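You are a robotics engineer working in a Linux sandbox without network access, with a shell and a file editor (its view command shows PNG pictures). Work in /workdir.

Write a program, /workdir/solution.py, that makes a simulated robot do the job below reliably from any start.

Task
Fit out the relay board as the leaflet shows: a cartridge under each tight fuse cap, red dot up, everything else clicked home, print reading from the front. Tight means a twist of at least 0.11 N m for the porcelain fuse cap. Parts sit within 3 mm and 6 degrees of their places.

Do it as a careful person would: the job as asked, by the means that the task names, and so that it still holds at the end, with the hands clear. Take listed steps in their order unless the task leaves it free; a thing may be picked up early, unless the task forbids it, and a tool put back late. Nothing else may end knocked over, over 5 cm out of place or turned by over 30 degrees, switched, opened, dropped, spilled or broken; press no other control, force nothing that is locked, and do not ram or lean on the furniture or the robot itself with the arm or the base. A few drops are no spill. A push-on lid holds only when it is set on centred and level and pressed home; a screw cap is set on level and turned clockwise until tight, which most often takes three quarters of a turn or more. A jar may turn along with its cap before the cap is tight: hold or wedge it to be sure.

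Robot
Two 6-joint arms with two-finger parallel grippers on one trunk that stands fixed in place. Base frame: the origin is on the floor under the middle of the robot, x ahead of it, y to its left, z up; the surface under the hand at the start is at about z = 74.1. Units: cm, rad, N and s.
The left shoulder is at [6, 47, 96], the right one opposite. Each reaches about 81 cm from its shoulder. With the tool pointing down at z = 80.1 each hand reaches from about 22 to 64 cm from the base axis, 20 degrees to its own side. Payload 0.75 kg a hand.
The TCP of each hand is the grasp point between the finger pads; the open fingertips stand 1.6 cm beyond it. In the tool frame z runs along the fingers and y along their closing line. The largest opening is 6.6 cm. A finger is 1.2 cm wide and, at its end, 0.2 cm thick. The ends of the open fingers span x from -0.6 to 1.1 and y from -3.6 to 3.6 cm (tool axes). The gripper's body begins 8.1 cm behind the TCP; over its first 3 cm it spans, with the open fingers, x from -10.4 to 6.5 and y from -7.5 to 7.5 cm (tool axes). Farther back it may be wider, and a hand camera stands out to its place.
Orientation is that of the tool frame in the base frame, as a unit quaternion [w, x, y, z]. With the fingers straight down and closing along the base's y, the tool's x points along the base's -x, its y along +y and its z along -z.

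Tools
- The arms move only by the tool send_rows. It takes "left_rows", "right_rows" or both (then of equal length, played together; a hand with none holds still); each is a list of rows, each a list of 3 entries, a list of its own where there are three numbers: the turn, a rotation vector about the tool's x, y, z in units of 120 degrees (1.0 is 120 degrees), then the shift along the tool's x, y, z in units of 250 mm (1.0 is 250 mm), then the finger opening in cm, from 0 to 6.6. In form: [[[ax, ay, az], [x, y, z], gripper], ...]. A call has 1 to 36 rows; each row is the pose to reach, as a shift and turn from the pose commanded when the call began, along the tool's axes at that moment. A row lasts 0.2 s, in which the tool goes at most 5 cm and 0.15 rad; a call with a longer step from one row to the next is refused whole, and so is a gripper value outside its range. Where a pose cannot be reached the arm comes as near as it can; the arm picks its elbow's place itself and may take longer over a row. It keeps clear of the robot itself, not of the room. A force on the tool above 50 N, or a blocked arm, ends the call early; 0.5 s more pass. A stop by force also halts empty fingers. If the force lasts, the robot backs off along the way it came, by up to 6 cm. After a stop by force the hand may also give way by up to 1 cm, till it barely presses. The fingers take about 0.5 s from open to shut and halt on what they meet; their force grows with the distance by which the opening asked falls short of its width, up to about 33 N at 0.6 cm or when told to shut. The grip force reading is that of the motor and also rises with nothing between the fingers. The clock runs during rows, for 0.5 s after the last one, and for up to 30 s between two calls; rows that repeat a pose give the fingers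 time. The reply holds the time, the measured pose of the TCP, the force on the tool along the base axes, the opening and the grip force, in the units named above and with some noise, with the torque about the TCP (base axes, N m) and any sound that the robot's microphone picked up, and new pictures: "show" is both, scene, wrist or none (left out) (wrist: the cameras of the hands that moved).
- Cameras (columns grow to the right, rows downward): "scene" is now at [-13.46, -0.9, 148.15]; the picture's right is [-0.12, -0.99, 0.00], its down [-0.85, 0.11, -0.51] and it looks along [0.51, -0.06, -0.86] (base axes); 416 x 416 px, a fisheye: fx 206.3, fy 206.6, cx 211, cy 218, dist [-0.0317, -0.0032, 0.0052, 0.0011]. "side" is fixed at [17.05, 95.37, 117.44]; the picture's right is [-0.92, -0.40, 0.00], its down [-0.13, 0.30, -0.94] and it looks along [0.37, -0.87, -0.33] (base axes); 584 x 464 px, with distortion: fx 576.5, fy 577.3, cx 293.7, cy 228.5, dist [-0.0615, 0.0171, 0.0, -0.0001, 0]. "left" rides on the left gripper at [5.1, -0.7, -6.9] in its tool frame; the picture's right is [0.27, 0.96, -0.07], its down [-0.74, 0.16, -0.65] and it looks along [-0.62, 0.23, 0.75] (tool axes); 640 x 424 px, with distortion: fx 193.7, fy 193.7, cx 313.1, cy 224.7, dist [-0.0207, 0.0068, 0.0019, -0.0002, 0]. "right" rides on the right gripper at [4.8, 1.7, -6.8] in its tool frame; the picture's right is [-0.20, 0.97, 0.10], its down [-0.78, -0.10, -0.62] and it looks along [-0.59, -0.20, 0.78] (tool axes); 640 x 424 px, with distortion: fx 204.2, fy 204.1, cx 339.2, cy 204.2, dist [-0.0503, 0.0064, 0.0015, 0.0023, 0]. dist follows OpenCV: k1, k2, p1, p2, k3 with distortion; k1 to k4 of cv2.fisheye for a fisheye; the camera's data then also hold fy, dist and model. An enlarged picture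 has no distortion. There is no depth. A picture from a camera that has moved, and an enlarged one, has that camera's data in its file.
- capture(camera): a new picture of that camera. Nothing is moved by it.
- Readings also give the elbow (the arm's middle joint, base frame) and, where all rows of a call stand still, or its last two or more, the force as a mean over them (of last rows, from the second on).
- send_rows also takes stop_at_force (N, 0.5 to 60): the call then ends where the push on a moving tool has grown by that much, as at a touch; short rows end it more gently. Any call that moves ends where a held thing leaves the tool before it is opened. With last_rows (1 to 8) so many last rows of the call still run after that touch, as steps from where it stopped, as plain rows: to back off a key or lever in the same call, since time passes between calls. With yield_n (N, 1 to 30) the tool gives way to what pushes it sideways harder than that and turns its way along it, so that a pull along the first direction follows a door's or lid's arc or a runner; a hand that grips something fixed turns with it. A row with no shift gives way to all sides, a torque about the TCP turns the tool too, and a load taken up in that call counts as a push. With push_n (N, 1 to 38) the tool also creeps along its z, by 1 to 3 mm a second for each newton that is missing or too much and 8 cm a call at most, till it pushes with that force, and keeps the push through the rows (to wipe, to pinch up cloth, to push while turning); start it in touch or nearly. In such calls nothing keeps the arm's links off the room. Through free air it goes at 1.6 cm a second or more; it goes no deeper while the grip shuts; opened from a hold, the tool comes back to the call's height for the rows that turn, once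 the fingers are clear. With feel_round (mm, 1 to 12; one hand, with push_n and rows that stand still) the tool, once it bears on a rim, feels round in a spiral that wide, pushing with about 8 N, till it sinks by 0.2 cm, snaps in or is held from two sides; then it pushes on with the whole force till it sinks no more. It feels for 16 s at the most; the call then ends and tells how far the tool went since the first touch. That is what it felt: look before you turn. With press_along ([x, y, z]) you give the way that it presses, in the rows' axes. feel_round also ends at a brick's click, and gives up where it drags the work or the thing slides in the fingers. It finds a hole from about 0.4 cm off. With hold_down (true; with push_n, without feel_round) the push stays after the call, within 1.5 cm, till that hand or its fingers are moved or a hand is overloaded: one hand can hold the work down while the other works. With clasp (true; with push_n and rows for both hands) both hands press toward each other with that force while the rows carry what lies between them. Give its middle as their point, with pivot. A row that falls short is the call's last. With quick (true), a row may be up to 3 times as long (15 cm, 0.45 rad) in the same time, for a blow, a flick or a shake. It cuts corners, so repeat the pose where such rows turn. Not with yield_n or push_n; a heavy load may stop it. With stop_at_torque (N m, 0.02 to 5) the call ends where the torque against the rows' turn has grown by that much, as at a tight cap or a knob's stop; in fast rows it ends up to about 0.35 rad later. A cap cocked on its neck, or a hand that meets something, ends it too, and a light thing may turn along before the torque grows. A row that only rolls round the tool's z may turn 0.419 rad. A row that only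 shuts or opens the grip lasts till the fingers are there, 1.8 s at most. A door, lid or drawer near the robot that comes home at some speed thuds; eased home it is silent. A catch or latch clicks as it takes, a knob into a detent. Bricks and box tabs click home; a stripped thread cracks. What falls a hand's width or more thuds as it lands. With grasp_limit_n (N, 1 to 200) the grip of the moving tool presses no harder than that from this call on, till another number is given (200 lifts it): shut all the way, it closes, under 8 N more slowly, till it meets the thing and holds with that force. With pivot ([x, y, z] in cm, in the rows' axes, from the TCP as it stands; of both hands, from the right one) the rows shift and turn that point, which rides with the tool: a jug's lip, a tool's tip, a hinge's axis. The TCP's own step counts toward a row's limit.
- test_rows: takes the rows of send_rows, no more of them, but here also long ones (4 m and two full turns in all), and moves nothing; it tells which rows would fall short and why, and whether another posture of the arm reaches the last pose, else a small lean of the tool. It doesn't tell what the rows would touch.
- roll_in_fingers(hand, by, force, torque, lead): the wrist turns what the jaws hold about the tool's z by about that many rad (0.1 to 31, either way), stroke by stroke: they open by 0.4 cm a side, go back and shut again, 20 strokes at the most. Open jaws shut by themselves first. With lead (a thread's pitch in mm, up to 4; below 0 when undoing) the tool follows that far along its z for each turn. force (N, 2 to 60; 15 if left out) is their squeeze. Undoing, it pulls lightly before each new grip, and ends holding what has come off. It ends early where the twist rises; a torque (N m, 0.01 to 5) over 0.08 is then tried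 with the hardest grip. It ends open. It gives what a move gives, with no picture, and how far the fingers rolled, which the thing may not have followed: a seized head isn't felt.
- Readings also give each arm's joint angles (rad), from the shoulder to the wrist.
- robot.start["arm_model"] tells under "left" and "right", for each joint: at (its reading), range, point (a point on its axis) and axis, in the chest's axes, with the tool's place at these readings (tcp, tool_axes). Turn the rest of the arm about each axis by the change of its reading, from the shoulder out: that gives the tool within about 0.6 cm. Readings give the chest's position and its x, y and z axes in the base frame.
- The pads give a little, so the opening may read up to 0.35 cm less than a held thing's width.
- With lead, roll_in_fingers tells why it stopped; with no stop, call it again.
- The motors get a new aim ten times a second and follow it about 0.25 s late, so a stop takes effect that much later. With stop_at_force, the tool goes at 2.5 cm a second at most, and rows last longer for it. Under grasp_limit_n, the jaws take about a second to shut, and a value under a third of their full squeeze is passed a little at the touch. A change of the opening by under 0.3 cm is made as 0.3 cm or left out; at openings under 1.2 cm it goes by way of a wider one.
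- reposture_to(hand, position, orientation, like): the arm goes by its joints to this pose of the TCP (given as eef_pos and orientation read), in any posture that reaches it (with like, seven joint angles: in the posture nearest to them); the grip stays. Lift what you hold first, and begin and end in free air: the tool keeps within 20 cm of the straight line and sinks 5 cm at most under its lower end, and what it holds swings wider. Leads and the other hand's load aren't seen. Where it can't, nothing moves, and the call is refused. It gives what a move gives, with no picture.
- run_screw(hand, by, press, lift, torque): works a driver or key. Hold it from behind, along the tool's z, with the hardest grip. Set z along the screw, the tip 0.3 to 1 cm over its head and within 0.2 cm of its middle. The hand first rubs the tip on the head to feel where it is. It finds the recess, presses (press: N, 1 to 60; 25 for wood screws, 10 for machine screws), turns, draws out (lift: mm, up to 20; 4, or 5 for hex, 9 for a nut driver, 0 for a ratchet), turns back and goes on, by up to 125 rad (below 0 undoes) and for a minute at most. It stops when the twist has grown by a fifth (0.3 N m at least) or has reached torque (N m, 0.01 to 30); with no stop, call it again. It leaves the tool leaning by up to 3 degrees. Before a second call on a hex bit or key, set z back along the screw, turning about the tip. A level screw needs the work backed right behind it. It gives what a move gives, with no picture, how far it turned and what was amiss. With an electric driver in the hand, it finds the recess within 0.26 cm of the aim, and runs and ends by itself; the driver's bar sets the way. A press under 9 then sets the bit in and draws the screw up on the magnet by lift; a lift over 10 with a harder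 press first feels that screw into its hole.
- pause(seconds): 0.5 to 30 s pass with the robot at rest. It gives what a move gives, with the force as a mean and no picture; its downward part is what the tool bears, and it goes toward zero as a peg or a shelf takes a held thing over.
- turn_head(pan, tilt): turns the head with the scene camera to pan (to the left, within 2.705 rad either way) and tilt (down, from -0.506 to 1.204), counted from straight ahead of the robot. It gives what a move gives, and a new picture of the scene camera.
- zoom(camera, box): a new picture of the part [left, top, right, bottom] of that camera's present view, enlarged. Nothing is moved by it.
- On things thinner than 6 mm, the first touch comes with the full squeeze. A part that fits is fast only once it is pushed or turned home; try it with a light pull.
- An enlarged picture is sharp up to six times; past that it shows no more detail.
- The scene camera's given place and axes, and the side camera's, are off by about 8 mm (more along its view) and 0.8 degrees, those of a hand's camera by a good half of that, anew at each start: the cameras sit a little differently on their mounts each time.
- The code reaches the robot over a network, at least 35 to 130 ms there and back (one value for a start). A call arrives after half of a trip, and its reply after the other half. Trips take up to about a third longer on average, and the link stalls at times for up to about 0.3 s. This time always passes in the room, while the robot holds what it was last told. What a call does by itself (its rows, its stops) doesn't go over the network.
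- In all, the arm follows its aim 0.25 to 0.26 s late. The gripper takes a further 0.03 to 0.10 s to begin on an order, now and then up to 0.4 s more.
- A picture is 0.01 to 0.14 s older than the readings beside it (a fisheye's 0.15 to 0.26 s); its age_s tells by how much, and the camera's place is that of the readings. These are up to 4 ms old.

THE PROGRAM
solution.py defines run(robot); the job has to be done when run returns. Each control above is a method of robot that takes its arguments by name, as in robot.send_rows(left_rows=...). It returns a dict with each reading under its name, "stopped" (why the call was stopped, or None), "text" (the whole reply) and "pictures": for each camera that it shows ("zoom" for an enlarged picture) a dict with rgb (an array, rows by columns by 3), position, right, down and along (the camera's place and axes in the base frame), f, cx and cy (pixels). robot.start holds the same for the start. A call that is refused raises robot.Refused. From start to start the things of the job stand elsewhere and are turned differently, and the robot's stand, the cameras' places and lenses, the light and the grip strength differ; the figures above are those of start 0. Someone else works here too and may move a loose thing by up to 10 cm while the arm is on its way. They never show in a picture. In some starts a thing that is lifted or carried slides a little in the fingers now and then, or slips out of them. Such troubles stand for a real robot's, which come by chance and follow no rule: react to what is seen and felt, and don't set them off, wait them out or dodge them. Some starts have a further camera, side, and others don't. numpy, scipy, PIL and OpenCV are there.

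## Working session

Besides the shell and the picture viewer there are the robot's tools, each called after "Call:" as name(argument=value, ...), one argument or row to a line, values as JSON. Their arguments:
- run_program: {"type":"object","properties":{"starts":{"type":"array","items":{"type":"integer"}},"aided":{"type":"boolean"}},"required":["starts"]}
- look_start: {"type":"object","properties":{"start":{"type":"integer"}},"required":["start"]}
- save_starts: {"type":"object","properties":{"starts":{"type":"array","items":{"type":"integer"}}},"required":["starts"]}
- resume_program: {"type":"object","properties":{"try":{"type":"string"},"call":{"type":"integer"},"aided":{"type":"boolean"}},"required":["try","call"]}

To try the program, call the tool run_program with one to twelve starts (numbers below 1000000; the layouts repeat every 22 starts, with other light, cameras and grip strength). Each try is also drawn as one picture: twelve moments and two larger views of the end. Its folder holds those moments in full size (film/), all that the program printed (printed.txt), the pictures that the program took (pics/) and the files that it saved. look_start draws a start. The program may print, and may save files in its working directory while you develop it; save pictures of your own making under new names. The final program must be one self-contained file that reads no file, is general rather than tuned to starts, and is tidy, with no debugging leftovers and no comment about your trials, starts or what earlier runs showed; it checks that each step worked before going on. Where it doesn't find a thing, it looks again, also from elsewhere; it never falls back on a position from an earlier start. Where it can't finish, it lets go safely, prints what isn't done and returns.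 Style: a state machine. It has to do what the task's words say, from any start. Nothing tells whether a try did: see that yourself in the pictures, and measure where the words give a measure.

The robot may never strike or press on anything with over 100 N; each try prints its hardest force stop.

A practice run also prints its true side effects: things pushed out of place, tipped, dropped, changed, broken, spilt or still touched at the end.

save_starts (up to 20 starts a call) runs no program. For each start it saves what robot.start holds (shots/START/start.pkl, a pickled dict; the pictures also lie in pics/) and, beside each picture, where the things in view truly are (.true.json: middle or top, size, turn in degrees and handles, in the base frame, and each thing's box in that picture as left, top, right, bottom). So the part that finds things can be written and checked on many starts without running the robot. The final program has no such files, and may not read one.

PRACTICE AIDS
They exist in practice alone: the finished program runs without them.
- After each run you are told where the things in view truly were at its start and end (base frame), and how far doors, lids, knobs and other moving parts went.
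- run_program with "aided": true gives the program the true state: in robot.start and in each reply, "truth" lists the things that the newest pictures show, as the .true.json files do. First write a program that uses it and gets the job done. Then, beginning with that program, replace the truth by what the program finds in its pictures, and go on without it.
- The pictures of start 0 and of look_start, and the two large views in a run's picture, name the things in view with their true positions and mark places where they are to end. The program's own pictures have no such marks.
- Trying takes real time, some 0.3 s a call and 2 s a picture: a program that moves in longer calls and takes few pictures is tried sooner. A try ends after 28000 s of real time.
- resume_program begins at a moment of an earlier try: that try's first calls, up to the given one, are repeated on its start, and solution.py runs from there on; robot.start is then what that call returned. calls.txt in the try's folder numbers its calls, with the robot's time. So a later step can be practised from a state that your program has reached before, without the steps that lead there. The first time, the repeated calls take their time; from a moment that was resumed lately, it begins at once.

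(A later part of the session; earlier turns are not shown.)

```bash
cd /workdir && ls src dev && wc -l src/* && cat dev/build.py && cat dev/dbg.py && cat dev/lib.py
```

```text
dev:
base0.py
build.py
bundle.py
cases.py
collect.py
dbg.py
drop.py
ed.py
lg.sh
lib.py
only.py
stop.py
sum.py
tl.py
util.py

src:
a_geometry.py
b_shapes.py
c_models.py
d_vision.py
e_arm.py
f_bench.py
g_plan.py
h_job.py
    84 src/a_geometry.py
    96 src/b_shapes.py
   186 src/c_models.py
   356 src/d_vision.py
   238 src/e_arm.py
   435 src/f_bench.py
   319 src/g_plan.py
   492 src/h_job.py
  2206 total
"""build.py [extra files...] [RUN:CALL] : sources (+ dev layers, + saved job state for resume_program) -> solution.py"""
import sys;sys.path.insert(0,'/workdir/dev')
from lib import *
def probe(s):
    for new,at in [('self.fits = kept[1], slid[1]','part.place, share = slid if'),('self.board_share = share','return place @ inv(bench.board) if share'),('self.twists = np.round(idle, 2), np.round(twists, 2), turned / DEG, top','self.is_fast = max(twists)'),('self.verdict = error * np.repeat([10, 57], 3), share, self.is_fast','if self.is_fast and share > 0.35')] if 'dev/dbg.py' in sys.argv else ():
        assert s.count(at)==1,at;s=s.replace(at,new+'\n        '+at)
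    return s
def text(f):
    if ':' not in f: return open(f).read()
    r,n=f.split(':');st=pickle.load(open(f'/workdir/runs/{r}/states.pkl','rb'));return 'RESUME=%r\n'%((int(n),pickle.dumps((st[int(n)],st.get(-1)))),)
open('/workdir/solution.py','w').write(probe(plain(source()))+''.join('\n\n'+text(f) for f in sys.argv[1:]))
compile(open('/workdir/solution.py').read(),'solution.py','exec')
# ---- dev layer
import pickle,time,re,traceback
np.set_printoptions(precision=2,suppress=True,linewidth=170)
LIMIT=7500;LOG=[];SNAP=[];_t0=time.time()
def log(*a):
    LOG.append(' '.join(('%.2f'%x if isinstance(x,(float,np.floating)) else str(x)) for x in a));open('log.txt','a').write(LOG[-1]+'\n')
def v6(T): return '['+' '.join('%.1f'%x for x in to_vector(T)*np.repeat([10,1/DEG],3))+']'
class Spy:
    def __init__(s,r): s.r=r;s.start=r.start;s.Refused=r.Refused;s.n=0;s.truth=r.start.get('truth');s.clock=0;s.last=None
    def __getattr__(s,k):
        def f(**kw):
            o=getattr(s.r,k)(**kw);s.n+=1;s.clock=o.get('clock',s.clock);s.last=o
            if o.get('truth'): s.truth=o['truth']
            x=[l for l in o['text'].split('\n') if l.strip() and not re.match(r'(clock|left_|right_|chest|head pan|\w+ joints allow|stops so far)',l)]
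            if x and k not in('zoom','turn_head'): log('   #%d %s:'%(s.n,k),' | '.join(x)[:300])
            return o
        return f
def _run(self,state):
    while state:
        m=self.move;log('#%d t%.0f r%.0f %s'%(self.robot.n,self.robot.clock,time.time()-_t0,state.__name__),*((m.part.kind.name,m.purpose,m.grasp.arm.name,'cost',m.cost,'tilt %.0f'%(np.arcsin(-m.grasp.pose[2,0])/DEG),m.part.place[:2,3]) if state.__name__=='inspect' else ()))
        STATES[self.robot.n]=dump(self,state)
        if time.time()-_t0>LIMIT: log('TIME LIMIT');break
        try: state=state()
        except (Setback,self.robot.Refused) as e: log('SETBACK',e);state=self.recover
        except Exception: log(traceback.format_exc());print(LOG[-1]);break
    pickle.dump(SNAP,open('snap.pkl','wb'));pickle.dump(STATES,open('states.pkl','wb'))
Job.run=_run
def pack(v): return (cv2.imencode('.jpg',v.rgb.astype(np.uint8),[1,97])[1],v.focal,v.centre,v.camera)
def wrapm(cls,name):
    def d(f):
        old=getattr(cls,name)
        def g(self,*a,**k): return f(self,lambda:old(self,*a,**k),*a)
        g.__name__=name;setattr(cls,name,g)
    return d
@wrapm(Arm,'look')
def _(s,go,*a):
    v=go();j=JOB[0];b=j.bench
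    SNAP.append(dict(n=s.robot.n,view=pack(v),tool=s.tool,width=s.width,board=b.board,scale=b.scale,hold=j.hold,cur=b.parts.index(j.move.part) if j.move and j.move.part in b.parts else None,parts=[(b.kinds.index(p.kind),p.place,p.seat) for p in b.parts],truth=s.robot.truth));return v
@wrapm(Job,'survey')
def _(s,go):
    r=go();b=s.bench;STATES[-1]=pack(b.bare_map);log(' missing',[(k.name,b.missing(k)) for k in b.kinds if b.missing(k)])
    SNAP.append(dict(n=s.robot.n,tiles=[pack(v) for v in b.tiles],board=b.board,scale=b.scale,parts=[(b.kinds.index(p.kind),p.place,p.seat) for p in b.parts]));return r
@wrapm(Job,'calibrate')
def _(s,go):
    r=go();b=s.bench;log(' board',to_vector(b.board)*[1,1,1,0,0,1/DEG],'%.3f'%b.scale,len(b.board_sightings),len(b.finger_sightings))
    for a in s.arms: log(' ',a.offsets/DEG,v6(inv(a.told_eye)@a.eye),to_vector(a.lean)[3:5]/DEG,[(apply(a.eye,x)-PAD).round(2) for q,x in b.finger_sightings if q is a])
    return r
@wrapm(Job,'measure_hold')
def _(s,go):
    h=s.hold;r=go();log('  hold',v6(inv(h)@s.hold),*s.fits,'w',s.arm.width,s.move.grasp.width);return r
@wrapm(Job,'measure_board')
def _(s,go):
    r=go();log('  board',v6(inv(s.move.goal)@r@s.move.goal),s.board_share);return r
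@wrapm(Job,'bring')
def _(s,go,h):
    go();log('  bring',h,'at',s.height(),s.arm.error(s.tool_for(0),s.hold[:3,3])[:2]*10,'F',s.arm.force)
@wrapm(Arm,'push')
def _(s,go,T,tip,f):
    go();j=JOB[0];log('  push',f,'h',j.height() if j.hold is not None else s.tool[2,3],s.error(T,tip)*np.repeat([10,1/DEG],3),'F',s.force)
@wrapm(Job,'verify')
def _(s,go):
    r=go();log('  VERDICT',s.move.part.kind.name,'ok' if s.move.part.seat else 'BAD',*s.verdict);return r
@wrapm(Job,'screw')
def _(s,go):
    r=go();log('  TWIST',*s.twists);return r
_rec=recognise
def recognise(v,k,P,reach,o):
    r=_rec(v,k,P,reach,o)
    if reach==2: log('  seen',r[0],v6(inv(P)@r[1]),'lean %.0f'%(lean_of(r[1])/DEG))
    return r
_con=confirm
def confirm(v,sh,P,o,f=1.):
    r=_con(v,sh,P,o,f)
    if f<1: log('  seen',r[0],v6(inv(P)@r[1]),'sure, lean %.0f'%(lean_of(r[1])/DEG))
    return r
_id=identify
def identify(V,k,p,*a):
    r=_id(V,k,p,*a);j=JOB[0];b=j.bench;log('  ident',r[0],k.name,np.mean(p,0),apply(r[1],k.shape.middle),'lean %.0f'%(lean_of(r[1])/DEG))
    SNAP.append(dict(n=j.robot.n,tiles=[pack(v) for v in V],fingers=0,points=p,point=np.mean(p,0),kind=b.kinds.index(k),t=None,found=r,board=b.board,scale=b.scale,parts=[(b.kinds.index(q.kind),q.place,q.seat) for q in b.parts]));return r
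_red=redness
def redness(*a):
    r=_red(*a);log('  red',r);return r
JOB=[];STATES={};RESUME=None
def enc(j,x):
    if isinstance(x,Arm): return ('@arm',j.arms.index(x))
    if isinstance(x,Kind): return ('@kind',j.bench.kinds.index(x))
    if isinstance(x,Part) and x in j.bench.parts: return ('@part',j.bench.parts.index(x))
    if dataclasses.is_dataclass(x): return ('@data',type(x).__name__,enc(j,vars(x)))
    if isinstance(x,dict): return type(x)({enc(j,k):enc(j,v) for k,v in x.items()})
    if isinstance(x,(list,tuple,set)): return type(x)(enc(j,v) for v in x)
    return x
def dec(j,x):
    if isinstance(x,tuple) and x and isinstance(x[0],str) and x[0][:1]=='@':
        return globals()[x[1]](**dec(j,x[2])) if x[0]=='@data' else {'@arm':j.arms,'@kind':j.bench.kinds,'@part':j.bench.parts}[x[0]][x[1]]
    if isinstance(x,dict): return type(x)({dec(j,k):dec(j,v) for k,v in x.items()})
    if isinstance(x,(list,tuple,set)): return type(x)(dec(j,v) for v in x)
    return x
def dump(j,state):
    f=lambda o,skip:enc(j,{k:v for k,v in vars(o).items() if k not in skip.split()})
    return pickle.dumps(dict(state=state.__name__,parts=[f(p,'') for p in j.bench.parts],job=f(j,'robot bench head arms views first_views'),arms=[f(a,'robot lens sounds') for a in j.arms],bench=f(j.bench,'kinds parts board_shape first_map bare_map map clutter tiles'),clutter=[(tuple(s.high-s.low),P) for s,P in j.bench.clutter]))
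def restore(j,data,first):
    d=pickle.loads(data);j.bench.parts=[Part(*dec(j,p).values()) for p in d['parts']]
    for o,x in zip([j,j.bench,*j.arms],[d['job'],d['bench'],*d['arms']]): vars(o).update(dec(j,x))
    j.bench.resize(j.bench.scale);j.bench.clutter=[(block(*s),P) for s,P in d.get('clutter',())]
    if first: j.bench.map=j.bench.bare_map=View(cv2.imdecode(first[0],1),*first[1:]);STATES[-1]=first
    return getattr(j,d['state'],j.choose)
def run(robot):
    robot=Spy(robot)
    if RESUME: robot.start=dict(robot.start,pictures={n:robot.capture(camera=n)['pictures'][n] for n in('left','right')})
    j=Job(robot);JOB.append(j);state=j.wake
    if RESUME:
        j.robot.n+=RESUME[0];state=restore(j,*pickle.loads(RESUME[1]));j.head.turn();j.bench.tiles=[j.head.look((x,y,j.bench.table),10) for x in(62,36) for y in(42,24,6,-12,-30)] if state!=j.survey else None
    j.run(state)
import os;os.environ['OPENBLAS_NUM_THREADS']='1'
"""dev loader: builds the sources with tunable numbers"""
import re,glob,sys,types,numpy as np,json,cv2,pickle,time,os
PAT=re.compile(r'(?<![\w])_\((-?[\d.]+)\)')
def source(upto='z'):
    return ''.join(open(f).read() for f in sorted(glob.glob('/workdir/src/*.py')) if os.path.basename(f)[0]<=upto)
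def plain(src): return PAT.sub(r'\1',src)
def module(upto='z'):
    m=types.ModuleType('S');sys.modules['S']=m;src=plain(source(upto));open('/workdir/tmp/_S.py','w').write(src)
    exec(compile(src,'/workdir/tmp/_S.py','exec'),m.__dict__);return m
class Tun:
    def __init__(s,S):
        s.S=S;s.text=open('/workdir/src/c_models.py').read()
        ms=list(PAT.finditer(s.text));s.v=np.array([float(m.group(1)) for m in ms])
        s.line=[s.text[:m.start()].count('\n')+1 for m in ms]
        k=iter(range(9999));s.code=compile(PAT.sub(lambda m:'_V[%d]'%next(k),s.text),'models','exec')
    def make(s,expr,v=None,scale=1.):
        g=dict(s.S.__dict__);g['_V']=s.v if v is None else v;exec(s.code,g);return eval(expr,g).finish(scale)
    def jac(s,expr):
        p0=s.make(expr).points;J={}
        for i in range(len(s.v)):
            v=s.v.copy();v[i]+=1e-3
            g=dict(s.S.__dict__);g['_V']=v;exec(s.code,g);d=(np.array(eval(expr,g).points)-p0)/1e-3
            if abs(d).max()>1e-6:J[i]=d
        return J
    def save(s):
        k=iter(range(9999));open('/workdir/src/c_models.py','w').write(PAT.sub(lambda m:'_(%s)'%(round(float(s.v[next(k)]),3)+0.0),s.text))
def load(f):
    c=json.load(open(f[:-4]+'.json'))
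    c={k:(np.array(v) if isinstance(v,list) else v) for k,v in c.items()}
    c['rgb']=cv2.imread(f)[...,::-1].copy();c['file']=f
    return c
def groups(run,S):
    """views grouped by camera pose"""
    G=[]
    for f in sorted(glob.glob(f'/workdir/runs/{run}/pics/*.png'),key=lambda f:int(os.path.basename(f).split('_')[0])):
        c=load(f)
        if c.get('model')=='fisheye': continue
        if c.get('model')=='radial':
            K=np.array([[c['f'],0,c['cx']-.5],[0,c['fy'],c['cy']-.5],[0,0,1]]);I=K.copy();I[1,1]=c['f']
            c['rgb']=cv2.remap(c['rgb'],*cv2.initUndistortRectifyMap(K,c['dist'].astype(float),None,I,c['rgb'].shape[1::-1],cv2.CV_32FC1),cv2.INTER_CUBIC,borderMode=cv2.BORDER_REPLICATE)
        v=S.View.of(c);v.given=v.camera.copy();v.name=run[:3]+'/'+os.path.basename(f)[:-4]
        for g in G[::-1][:1]+[g for g in G if 'side' in g[0].name]:
            if 'zoom' in f and np.linalg.norm(g[0].given[:3,3]-v.given[:3,3])<0.3: g.append(v);break
        else: G.append([v])
    return G
def overlay(S,view,things,k=1,others=()):
    im=cv2.resize(view.rgb.clip(0,255).astype(np.uint8),None,fx=k,fy=k,interpolation=cv2.INTER_CUBIC)
    for shape,T in things:
        o=S.Outline(view,shape,T,others,step=3./min(k,1.5));m=o.search(T,3).misses(T)
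        for p,e in zip(view.pixels(S.apply(T,o.points)),m):
            cv2.circle(im,tuple((((p+.5)*k-.5)*16).astype(int).tolist()),10,(0,255,0) if abs(e)<1 else (255,0,0),-1,cv2.LINE_AA,4)
    cv2.putText(im,getattr(view,'name',''),(2,12),0,0.45,(255,255,0),1)
    return im
def mont(ims,cols,out='/workdir/tmp/m.png'):
    h=max(i.shape[0] for i in ims);w=max(i.shape[1] for i in ims)
    M=np.zeros((h*((len(ims)+cols-1)//cols),w*cols,3),np.uint8)
    for k,i in enumerate(ims): M[k//cols*h:k//cols*h+i.shape[0],k%cols*w:k%cols*w+i.shape[1]]=np.clip(i,0,255)
    cv2.imwrite(out,M[...,::-1])
np.set_printoptions(precision=2,suppress=True,linewidth=170)
AB={'auxiliary contact block':'aux','blue plug-in relay':'B','orange plug-in relay':'O','duct cover':'duct','fuse cartridge':'ca','green terminal block':'gT','orange terminal block':'oT','plug-in timer':'T','porcelain fuse cap':'cap'}
def truth0(s):
    th={}
    for f in glob.glob(f'/workdir/shots/{s}/pics/*.true.json'):
        for t in json.load(open(f))['things']: th[(t['name'],tuple(t['centre']))]=t
    return list(th.values())
def snaps(run,S):
    out=[]
    for d in pickle.load(open(f'/workdir/runs/{run}/snap.pkl','rb')):
        d=types.SimpleNamespace(**d);un=lambda v:S.View(cv2.imdecode(v[0],1),*v[1:])
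        d.get=(lambda d=d:un(d.view)) if hasattr(d,'view') else (lambda d=d:[un(v) for v in d.tiles]);out.append(d)
    return out
_B={}
def bench_of(d,S):
    if d.scale not in _B: _B[d.scale]=S.Bench();_B[d.scale].resize(d.scale)
    b=_B[d.scale];b.board=d.board;b.parts=[S.Part(b.kinds[k],P,s) for k,P,s in d.parts];return b
def crop(im,w,h): H,W=im.shape[:2];return im[max(H//2-h//2,0):H//2+h//2,max(W//2-w//2,0):W//2+w//2]
def job_at(run,n,S=None):
    """the Job as it was at the last state line <= n (module incl. debug layer)"""
    m=types.ModuleType('S');sys.modules['S']=m;src=plain(source())+'\n'+open('/workdir/dev/dbg.py').read().replace("open('log.txt','a').write(LOG[-1]+'\\n')","print(LOG[-1])")
    open('/workdir/tmp/_D.py','w').write(src);exec(compile(src,'/workdir/tmp/_D.py','exec'),m.__dict__)
    st=pickle.load(open(f'/workdir/runs/{run}/states.pkl','rb'));n=max(k for k in st if k<=n)
    robot=types.SimpleNamespace(start=pickle.load(open(f'/workdir/shots/{int(run.split("start")[1])%22}/start.pkl','rb')))
    j=m.Job(robot);j.state=m.restore(j,st[n],st.get(-1)).__name__;return m,j
```

```bash
cd /workdir && cat src/h_job.py
```

```text
# --------------------------------------------------------------------------- the job

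HEAD_POSES = [(0.1, 0.85), (-0.25, 0.95), (0.45, 0.75)]
# Where a hand looks at the board from: towards its own side, away, up, then yaw and tilt.
VIEWPOINTS = [(8, -14, 16, 0, 10), (-2, -10, 13, 50, 20), (16, 0, 12, 85, 10), (4, 0, 13, 30, 30),
              (8, -16, 12, -35, 0), (2, -12, 13, 0, 45)]
ATTEMPTS, SEARCHES, SETBACKS = 14, 2, 30
FULL_GRIP, TWISTING_GRIPS = 200, (14, 18, 24, 200)
TIGHT = 0.11


class Head:
    """The scene camera."""

    def __init__(self, robot):
        self.robot, self.poses, self.picture, self.mat_colour = robot, itertools.cycle(HEAD_POSES), None, MAT

    def turn(self):
        pan, tilt = next(self.poses)
        self.picture = self.robot.turn_head(pan=pan, tilt=tilt)["pictures"]["scene"]

    def look(self, point, radius):
        picture, seen = self.picture, apply(inv(camera_pose(self.picture)), point)
        middle = unit(seen[:2]) * np.arctan2(norm(seen[:2]), seen[2]) * picture["f"] + (picture["cx"], picture["cy"])
        box = zoom_box(picture, middle, radius * picture["f"] / norm(seen))
        view = View.of(self.robot.zoom(camera="scene", box=box)["pictures"]["zoom"], self.mat_colour)
        self.mat_colour = view.mat_colour
        return view


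class Job:
    """The state machine. A state is a method that returns the next state; a `Setback` leads to `recover`."""

    def __init__(self, robot):
        self.robot, self.bench, self.head = robot, Bench(), Head(robot)
        self.arms = [Arm(robot, name) for name in ("left", "right")]
        self.attempts, self.searches = collections.Counter(), collections.Counter()
        self.arm, self.setbacks = self.arms[0], 0
        self.wanted = self.seat = self.move = self.origin = None
        self.hold = None  # the pose of the part in the tool's axes
        self.correction, self.tries, self.is_fast = np.eye(4), 0, False

    def run(self, state):
        while state:
            try:
                state = state()
            except (Setback, self.robot.Refused, ValueError, cv2.error) as trouble:
                print("Setback:", trouble)
                state = self.recover

    # ----- shared steps

    def park(self, arm):
        rest = hand_pose((28, 60 * arm.side, 106), 25 * arm.side)
        if norm(arm.error(rest, PAD)[:3]) > 5:
            arm.follow(route(arm, rest, self.bench.obstacles()))

    def travel(self, arm, goal):
        for other in self.arms:
            if other is not arm:
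                self.park(other)
        self.arm = arm
        if self.hold is None:
            arm.follow(route(arm, goal, self.bench.obstacles()))
        else:
            load = apply(self.hold, self.move.part.kind.shape.hull())
            arm.follow(route(arm, goal, self.bench.obstacles(self.move.part), load), 0.55)

    def surroundings(self, part=None):
        return [self.arm.fingers(), *self.bench.scene(part)]

    def look_at(self, point, radius, views=()):
        """Some views of a point, and one more from a hand if one can get there."""
        cost, arm, tool = plan_look(self.arms, point, 18 + radius / 2, self.bench.obstacles(), views)
        if np.isinf(cost):
            return views
        arm.opening = OPEN
        self.travel(arm, tool)
        return [*views, arm.look(point, radius)]

    def examine(self, kind, areas, expected=None):
        """Looks at some areas from three sides each for a missing part; says whether it is found."""
        bench, matches = self.bench, [(0, None)]
        for points in areas:
            middle, views = np.mean(points, 0), [best_view(bench.tiles, points[0])]
            for _ in range(2):
                views = self.look_at(middle, norm(points[0] - middle) + SEARCH_RADIUS + kind.shape.radius, views)
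            matches.append(identify(views, kind, points, [TRUNK, *bench.scene()], bench.table))
            if expected:
                matches.append(confirm(views, kind.shape, expected.place, bench.scene(), 0.25))
            if max(matches, key=first)[0] > CERTAIN + kind.handicap:
                break
        score, place = max(matches, key=first)
        if score < LIKELY + kind.handicap:
            return False
        has_stayed = expected and any(expected.is_near(place @ spin) for spin in kind.spins)
        bench.parts.append(Part(kind, place, examinations=expected.examinations + 1 if has_stayed else 1))
        bench.map_clutter()
        return True

    def is_holding(self):
        if self.hold is None or self.arm.opening > 0:
            return False
        return -0.5 < self.arm.width - self.move.grasp.width < (0.3 if self.move.purpose == "fit" else 0.8)

    def measure_hold(self):
        """Finds how the part sits in the fingers: as before, or slid down and swung about the pads."""
        arm, part, shape = self.arm, self.move.part, self.move.part.kind.shape
        if not self.is_holding():
            raise Setback(f"the {part.kind.name} is not in the fingers")
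        guess, pads = arm.tool @ self.hold, inv(self.hold) @ pose(PAD)
        view, others = arm.look(apply(guess, shape.middle), shape.radius + 1), self.surroundings(part)
        view = view if part.kind.is_slender else view.reduced(2)
        kept = fit_edges([view], shape, guess, guess, spread(0.03, (0.15, 0.3, 0.3), pads), others, (6, 3))
        doubt = spread((0.4, 0.03, 0.4), (0.3, 8, 0.3), pads)
        fits = [fit_edges([view], shape, guess, guess, doubt, others, (24, 12, 6, 3))]
        if kept[1] < 0.45:
            slides = [shift(z=-drop) @ guess @ pads @ turn(y=swing * DEG) @ inv(pads)
                      for drop, swing in itertools.product((0.1, 0.4, 0.8), (-14, -7, 0, 7, 14))]
            fits += [fit_edges([view], shape, slide, guess, doubt, others, (10, 5, 3)) for slide in slides]
        slid = max(fits, key=second)
        part.place, share = slid if slid[1] > kept[1] + 0.12 else kept
        self.hold = inv(arm.tool) @ part.place
        return share

    def measure_board(self):
        """The correction that takes the board to where this hand's camera sees it now."""
        bench, view = self.bench, self.arm.look()
        doubt = spread(0.25, 0.8, inv(bench.board) @ self.arm.tool)
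        others = [self.arm.fingers(), *bench.things()]
        place, share = fit_edges([view], bench.board_shape, bench.board, bench.board, doubt, others, (8, 3))
        return place @ inv(bench.board) if share > 0.35 else np.eye(4)

    def tool_for(self, height):
        """The tool's pose that holds the part this far over its goal."""
        return shift(z=height) @ self.correction @ self.move.goal @ inv(self.hold)

    def height(self):
        """How far the held part is over its goal."""
        return -self.arm.error(self.tool_for(0), self.hold[:3, 3])[2]

    @property
    def entry(self):
        """How far over its goal the part meets its socket."""
        kind = self.move.part.kind
        return (kind.entry - kind.home) * self.bench.scale * (self.move.purpose == "fit")

    @property
    def stiff(self):
        """How far over its goal the part may come to a stand when it is well in its socket."""
        return self.move.part.kind.stiff * self.bench.scale

    def is_in_socket(self):
        miss = self.arm.error(self.tool_for(0), self.hold[:3, 3])
        return self.move.purpose == "fit" and norm(miss[:2]) < 0.5 and -miss[2] < self.stiff + 0.2

    def bring(self, height):
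        """Takes the part to a height over its goal; what it has to go sideways, it goes at the higher end."""
        arm, goal, rise = self.arm, self.tool_for(height), height - self.height()
        corner = shift(z=rise) @ arm.tool if rise > 0 else shift(z=-rise) @ goal
        arm.follow(arm.line(arm.tool, corner) + arm.line(corner, goal), 0.3)
        arm.settle(goal, self.hold[:3, 3], 0.15)

    def open_round(self, tool):
        """Opens the fingers as far from the part as there is room beside it."""
        width, obstacles = self.move.grasp.width + self.move.grasp.slack, self.bench.obstacles(self.move.part)
        gaps = [(obstacles.clearance(apply(tool, finger_points(round(width + 2 * gap, 1))), gap) + 0.2 * gap, gap)
                for gap in np.linspace(FINGER_ROOM, 1, 5)]
        self.arm.grip(width + 2 * max(gaps)[1])

    def shut(self, force):
        for _ in range(2):
            self.arm.grip(0, grasp_limit_n=force)
            if self.is_holding():
                return
        raise Setback(f"the {self.move.part.kind.name} is not between the fingers")

    def push(self, force):
        self.arm.push(self.tool_for(self.height()), self.hold[:3, 3], force)

    def open_seats(self):
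        return [(kind, seat) for kind in self.bench.kinds for seat in self.bench.open_seats(kind)]

    # ----- states

    def wake(self):
        for arm in self.arms:
            arm.find_aim()
            arm.move(shift(z=max(102 - arm.tool[2, 3], 1)) @ arm.tool)
            self.park(arm)
        return self.find_board

    def find_board(self):
        for _ in HEAD_POSES:
            self.head.turn()
            if self.bench.find_board(self.head.look(self.bench.board[:3, 3], 25)):
                return self.calibrate
        print("Nothing is done: the relay board was not found.")
        return None

    def calibrate(self):
        for arm in self.arms:
            for index, (x, y, z, yaw, tilt) in enumerate(VIEWPOINTS):
                arm.opening = 2.5 if index in (0, 4) else OPEN
                self.travel(arm, self.bench.board @ hand_pose((-x * arm.side, y, z), 90 - yaw * arm.side, tilt))
                if arm.opening < OPEN:
                    self.bench.sight_fingers(arm)
                    arm.grip(OPEN)
                self.bench.sight_board(arm)
        return self.survey

    def survey(self):
        bench = self.bench
        for arm in self.arms:
            self.park(arm)
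        views = [self.head.look((x, y, bench.table), 10) for x in (62, 36) for y in (42, 24, 6, -12, -30)]
        bench.anchor(views)
        bench.take_stock(views)
        return self.choose

    def search(self):
        """Looks for a missing part with the hand cameras: where the bench has changed, then all over it."""
        bench, kind = self.bench, self.wanted
        lost_at = bench.lost_at.pop(kind, bench.board[:3, 3])
        if self.examine(kind, sorted(bench.changes(), key=lambda points: norm(points[0] - lost_at))):
            return self.choose
        for cell in sorted((np.r_[cell, bench.table] for cell in CELLS), key=lambda cell: norm(cell - lost_at)):
            views, spots = self.look_at(cell, CELL_RADIUS + 5), [pose(cell) @ rest for rest in kind.rests()]
            for score, place in bench.find_parts(views, kind, spots, 10, self.surroundings())[:1] if views else ():
                if score > LIKELY + kind.handicap and self.examine(kind, [[apply(place, kind.shape.middle)]]):
                    return self.choose
        return self.choose

    def choose(self):
        """Plans the next move for the first open seat. A part that got lost, or lies on the board, goes first."""
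        bench = self.bench
        for kind, seat in self.open_seats():
            is_empty = kind.fastening == "thread" and not any(part.seat == seat for part in bench.parts)
            if self.attempts[kind, seat] >= ATTEMPTS or is_empty:
                continue
            self.wanted, self.seat = kind, seat
            if bench.missing(kind) and kind in bench.lost_at:
                return self.search
            moves = [move for part in bench.loose(kind) if (move := plan_move(bench, self.arms, part, seat))]
            if not moves and self.searches[kind] < SEARCHES:
                self.searches[kind] += 1
                return self.search if bench.missing(kind) else self.doubt
            clearings = (move for part in bench.loose(kind) for move in plan_clearing(bench, self.arms, part) if move)
            on_board = [move for move in moves if bench.off_board(move.part.middle) < 0]
            if move := cheapest(on_board or moves) or next(clearings, None):
                self.attempts[kind, seat] += 1
                self.move, self.searches[kind] = move, 0
                return self.inspect
        return self.finish

    def doubt(self):
        """None of the parts wanted can be taken: they may not be what, or where, they seemed to be."""
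        for part in self.bench.loose(self.wanted):
            self.bench.forget(part)
            self.examine(part.kind, [[part.middle]], part)
        return self.survey

    def inspect(self):
        """Looks at the part from just before it: it may not be where it was."""
        part, arm, shape = self.move.part, self.move.grasp.arm, self.move.part.kind.shape
        arm.opening = OPEN
        self.travel(arm, self.move.start @ shift(z=-HOVER))
        view, others = arm.look(part.middle, 1.4 * shape.radius + 1.5), self.surroundings(part)
        if part.examinations:
            score, place = confirm([view], shape, part.place, others, 0.25)
        else:
            score, place = recognise(view, part.kind, part.place, 2, others)
        if part.kind.is_slender and not part.has_fallen:
            place = slide_to_ends(view, shape, place, others)
        doubt = spread((0.3, 0.3, 0.04), (0.3, 0.3, 3), shape.level(place))
        place, _ = fit_edges([view], shape, place, place, doubt, others, (6, 3))
        if score < (FEEBLE if part.examinations else CLEAR):
            if part.examinations < 2:  # After that, it is this view that is poor.
                return self.look_again
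            place = part.place
        if part.kind.make is cartridge_shape:
            place = dot_on_top(view, place, part)
        is_as_planned, part.place = part.is_near(place), place
        return self.choose if not is_as_planned else self.drag if self.move.purpose == "drag" else self.take

    def look_again(self):
        """The part is not as it was expected: it may lean or have fallen there, or be elsewhere."""
        part = self.move.part
        self.bench.forget(part)
        return self.choose if self.examine(part.kind, [[part.middle]], part) else self.survey

    def drag(self):
        arm, touch = self.arm, self.move.grasp
        start, end = self.move.start, self.move.goal @ touch.pose
        self.move.part.examinations = 0
        arm.grip(touch.width)
        arm.move(shift(z=1) @ start)
        for place, height in ((start, -0.7), (end, -0.7), (end, 3)):
            arm.move(shift(z=height) @ place, 0.2, free=False)
        return self.survey

    def take(self):
        arm, grasp, tool = self.arm, self.move.grasp, self.move.start
        self.open_round(tool)
        arm.settle(tool @ shift(z=-2.6), PAD, 0.15)
        arm.settle(tool, PAD, 0.08, 0.13)
        self.hold, self.correction, self.tries, arm.sounds = inv(grasp.pose), np.eye(4), 0, ""
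        self.origin, self.move.part.examinations = tool @ self.hold, 0
        self.shut(FULL_GRIP)
        missed = inv(arm.tool) @ tool
        self.hold = pose(apply(missed, PAD) * [1, 0, 1], (0, to_vector(missed)[4], 0)) @ inv(grasp.pose @ pose(PAD))
        return self.fasten if self.is_in_socket() else self.carry

    def carry(self):
        self.travel(self.arm, self.tool_for(self.entry + 3))
        self.measure_hold()
        return self.align if self.move.purpose == "fit" else self.set_down

    def set_down(self):
        self.bring(0.8)
        self.measure_hold()
        self.arm.move(self.tool_for(-0.15), 0.15, free=False)
        self.push(1)
        return self.release

    def put_aside(self):
        """The part cannot be fitted as it is held: it goes to a free spot, to be taken anew."""
        self.bench.mishaps.append(self.move.goal @ self.move.grasp.pose)
        part, kind, obstacles = self.move.part, self.move.part.kind, self.bench.obstacles(self.move.part)
        grasp = dataclasses.replace(self.move.grasp, pose=inv(self.hold))
        options = [(*rate(grasp, kind, shift(z=0.5) @ spot, obstacles), spot)
                   for spot in free_spots(kind, kind.rests(), obstacles)] + [(25, np.eye(4), self.origin)]
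        cost, spin, spot = min(options, key=lambda option: option[0] + 20 * lean_of(option[2]))
        self.move, self.correction = Move(part, grasp, spin, spot @ spin, cost), np.eye(4)
        return self.carry

    def align(self):
        arm, grasp, obstacles = self.arm, self.move.grasp, self.bench.obstacles(self.move.part)
        if self.tries > 2 or np.isinf(strain(arm, arm.within_reach(self.tool_for(0.4), 0.6), grasp.width, obstacles)):
            return self.put_aside
        self.tries += 1
        self.bring(self.entry + 0.7)
        if self.measure_hold() < 0.25:
            return self.put_aside
        self.correction = self.measure_board()
        arm.settle(self.tool_for(self.entry + 0.55), self.hold[:3, 3])
        return self.insert

    def insert(self):
        self.arm.sounds = ""
        self.arm.move(self.tool_for(self.entry - 0.65), 0.15, free=False)
        if self.height() > self.entry - 0.27:
            self.push(5)
        if self.height() > max(self.entry - 0.27, self.stiff):
            return self.align
        if self.height() > self.stiff + 0.1:
            self.arm.move(self.tool_for(self.stiff - 0.15), 0.15, free=False)
        return self.fasten

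    def fasten(self):
        self.is_fast = False
        return self.screw if self.move.part.kind.fastening == "thread" else self.press

    def press(self):
        """Presses harder step by step, and once more when the part is home. One that jams is lifted and set anew."""
        arm, clicks = self.arm, self.move.part.kind.fastening == "click"
        if not clicks:
            arm.move(self.tool_for(-0.15), 0.15, free=False)
        for force in (8, 15, 22, 29, 35):
            was_fast = self.is_fast
            self.push(force)
            self.is_fast = arm.has_snapped if clicks else self.height() < 0.2
            if was_fast or norm(arm.force) > 41 or force > 8 and not self.is_fast and self.height() > self.stiff:
                break
        self.push(3 * clicks)
        self.is_fast = arm.has_snapped if clicks else self.is_fast
        return self.align if not self.is_fast else self.release if clicks else self.straighten

    def straighten(self):
        """Pressing draws the hand aside, and a part that is held by friction alone would stay leaning."""
        self.arm.settle(self.tool_for(self.height()), PAD, 0.06, 0.6)
        return self.release

    def screw(self):
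        """Turns the cap stroke by stroke, till the fingers slip on it at well over the torque asked for."""
        arm, grasp = self.arm, self.move.grasp
        _, start, end = stroke_range(grasp, self.move.goal, self.bench.obstacles(self.move.part))
        self.push(3)
        if not self.is_in_socket():
            return self.align
        top, lead = self.height(), THREAD_LENGTH * self.bench.scale / (2 * np.pi * THREAD_TURNS)
        yaws, turned, idle, twists = np.linspace(start, end, 16), 0.0, [0.08], []

        def tool(yaw, angle):
            return shift(z=max(top - lead * angle, 0)) @ self.correction @ self.move.goal @ turn(z=yaw) @ inv(self.hold)

        def sweep(yaws, angles):
            arm.follow([arm.reach(tool(*step)) for step in zip(yaws, angles)], 0.9, free=False)
            return arm.torque[2]

        while len(twists) < 8 and sum(twist > 1.8 * TIGHT for twist in twists) < 2:
            if turned:
                arm.grip(grasp.width + 2.5 * FINGER_ROOM)
                self.hold = inv(grasp.pose)
                sweep(yaws[::-1], np.full(len(yaws), turned))
                arm.settle(tool(start, turned), PAD, 0.15, 0.25)
            self.shut(TWISTING_GRIPS[len(twists) // 2])
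            angles = turned + start - yaws
            turned = angles[-1]
            if lead * turned < top and idle[-1] < np.median(idle) + TIGHT:
                idle.append(sweep(yaws, angles))
            else:
                twists.append(max(map(sweep, np.split(yaws, 4), np.split(angles, 4))) - np.median(idle))
        self.is_fast = max(twists) > 1.4 * TIGHT
        return self.release

    def release(self):
        """Opens, takes back what the hand has sprung aside, and draws the fingers off."""
        arm, tool = self.arm, self.arm.tool
        self.move.part.place, self.hold = self.move.goal, None
        self.open_round(tool)
        arm.settle(tool, PAD, 0.15, 0.6)
        arm.move(tool @ shift(z=-HOVER + 1), free=False)
        arm.grip(arm.opening + 1.5)
        self.is_fast, self.tries = self.is_fast and (arm.has_snapped or "pop" not in arm.sounds), 0
        return {"fit": self.verify, "stage": self.choose, "tip": self.survey}[self.move.purpose]

    def verify(self):
        """Measures the part in its seat, now that the fingers have let go; from other sides if it looks wrong."""
        arm, part, shape = self.arm, self.move.part, self.move.part.kind.shape
        home = self.measure_board() @ part.place
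        view, others = arm.look(part.middle, shape.radius + 1.5), self.surroundings(part)
        view = view if part.kind.is_slender else view.reduced(2)
        fits = [fit_edges([view], shape, guess, guess, spread((0.03, 0.03, 0.2), (0.4, 0.4, 1.5)), others, (8, 4))
                for guess in (home, shift(z=0.35) @ home)]
        place, share = max(fits, key=lambda fit: fit[1] - 0.15 * fit[0][2, 3])
        error = to_vector(inv(home) @ place)
        if self.is_fast and share > 0.35 and norm(error[:2]) < 0.25 and error[2] < 0.22 and norm(error[3:]) < 5 * DEG:
            part.seat = self.seat
        elif self.is_fast and self.tries < 2:
            self.tries += 1
            self.look_at(part.middle, shape.radius, [view])
            return self.verify
        else:
            part.place = part.place @ from_vector(error)
        return self.choose

    def recover(self):
        """Gets the hand free, with the part unless that is in its socket, and takes stock."""
        arm, self.setbacks = self.arm, self.setbacks + 1
        if self.setbacks > SETBACKS + 4:
            return self.report
        if self.move and not self.is_holding():
            self.bench.mishaps.append(self.move.start)
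        if self.hold is not None and self.is_in_socket():
            self.move.part.place, self.hold = shift(z=self.height()) @ self.move.goal, None
        elif self.hold is not None and not self.is_holding():
            self.bench.forget(self.move.part)
            self.hold = None
        elif self.hold is not None and self.setbacks >= SETBACKS:
            return self.let_go
        if self.hold is None:
            arm.grip(arm.width + 2 * FINGER_ROOM)
        if arm.tool[2, 3] < self.bench.table + 14:
            arm.move(shift(z=4) @ arm.tool, free=False)
        if not arm.aim_known:
            arm.find_aim()
        return self.put_aside if self.hold is not None else self.survey if self.setbacks < SETBACKS else self.finish

    def let_go(self):
        """Lowers a part that cannot be put anywhere till it touches down; `recover` then opens the fingers."""
        arm, self.hold = self.arm, None
        arm.send(arm.line(arm.tool, shift(z=self.bench.table + 2 - arm.tool[2, 3]) @ arm.tool), stop_at_force=15)
        return self.recover

    def finish(self):
        for arm in self.arms:
            self.park(arm)
        return self.report

    def report(self):
        for kind, seat in self.open_seats():
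            print(f"Not done: {kind.name} {sorted(kind.seats).index(seat) + 1} of {len(kind.seats)}.")
        if not self.open_seats():
            print("The relay board is fitted out.")


def run(robot):
    job = Job(robot)
    job.run(job.wake)
```

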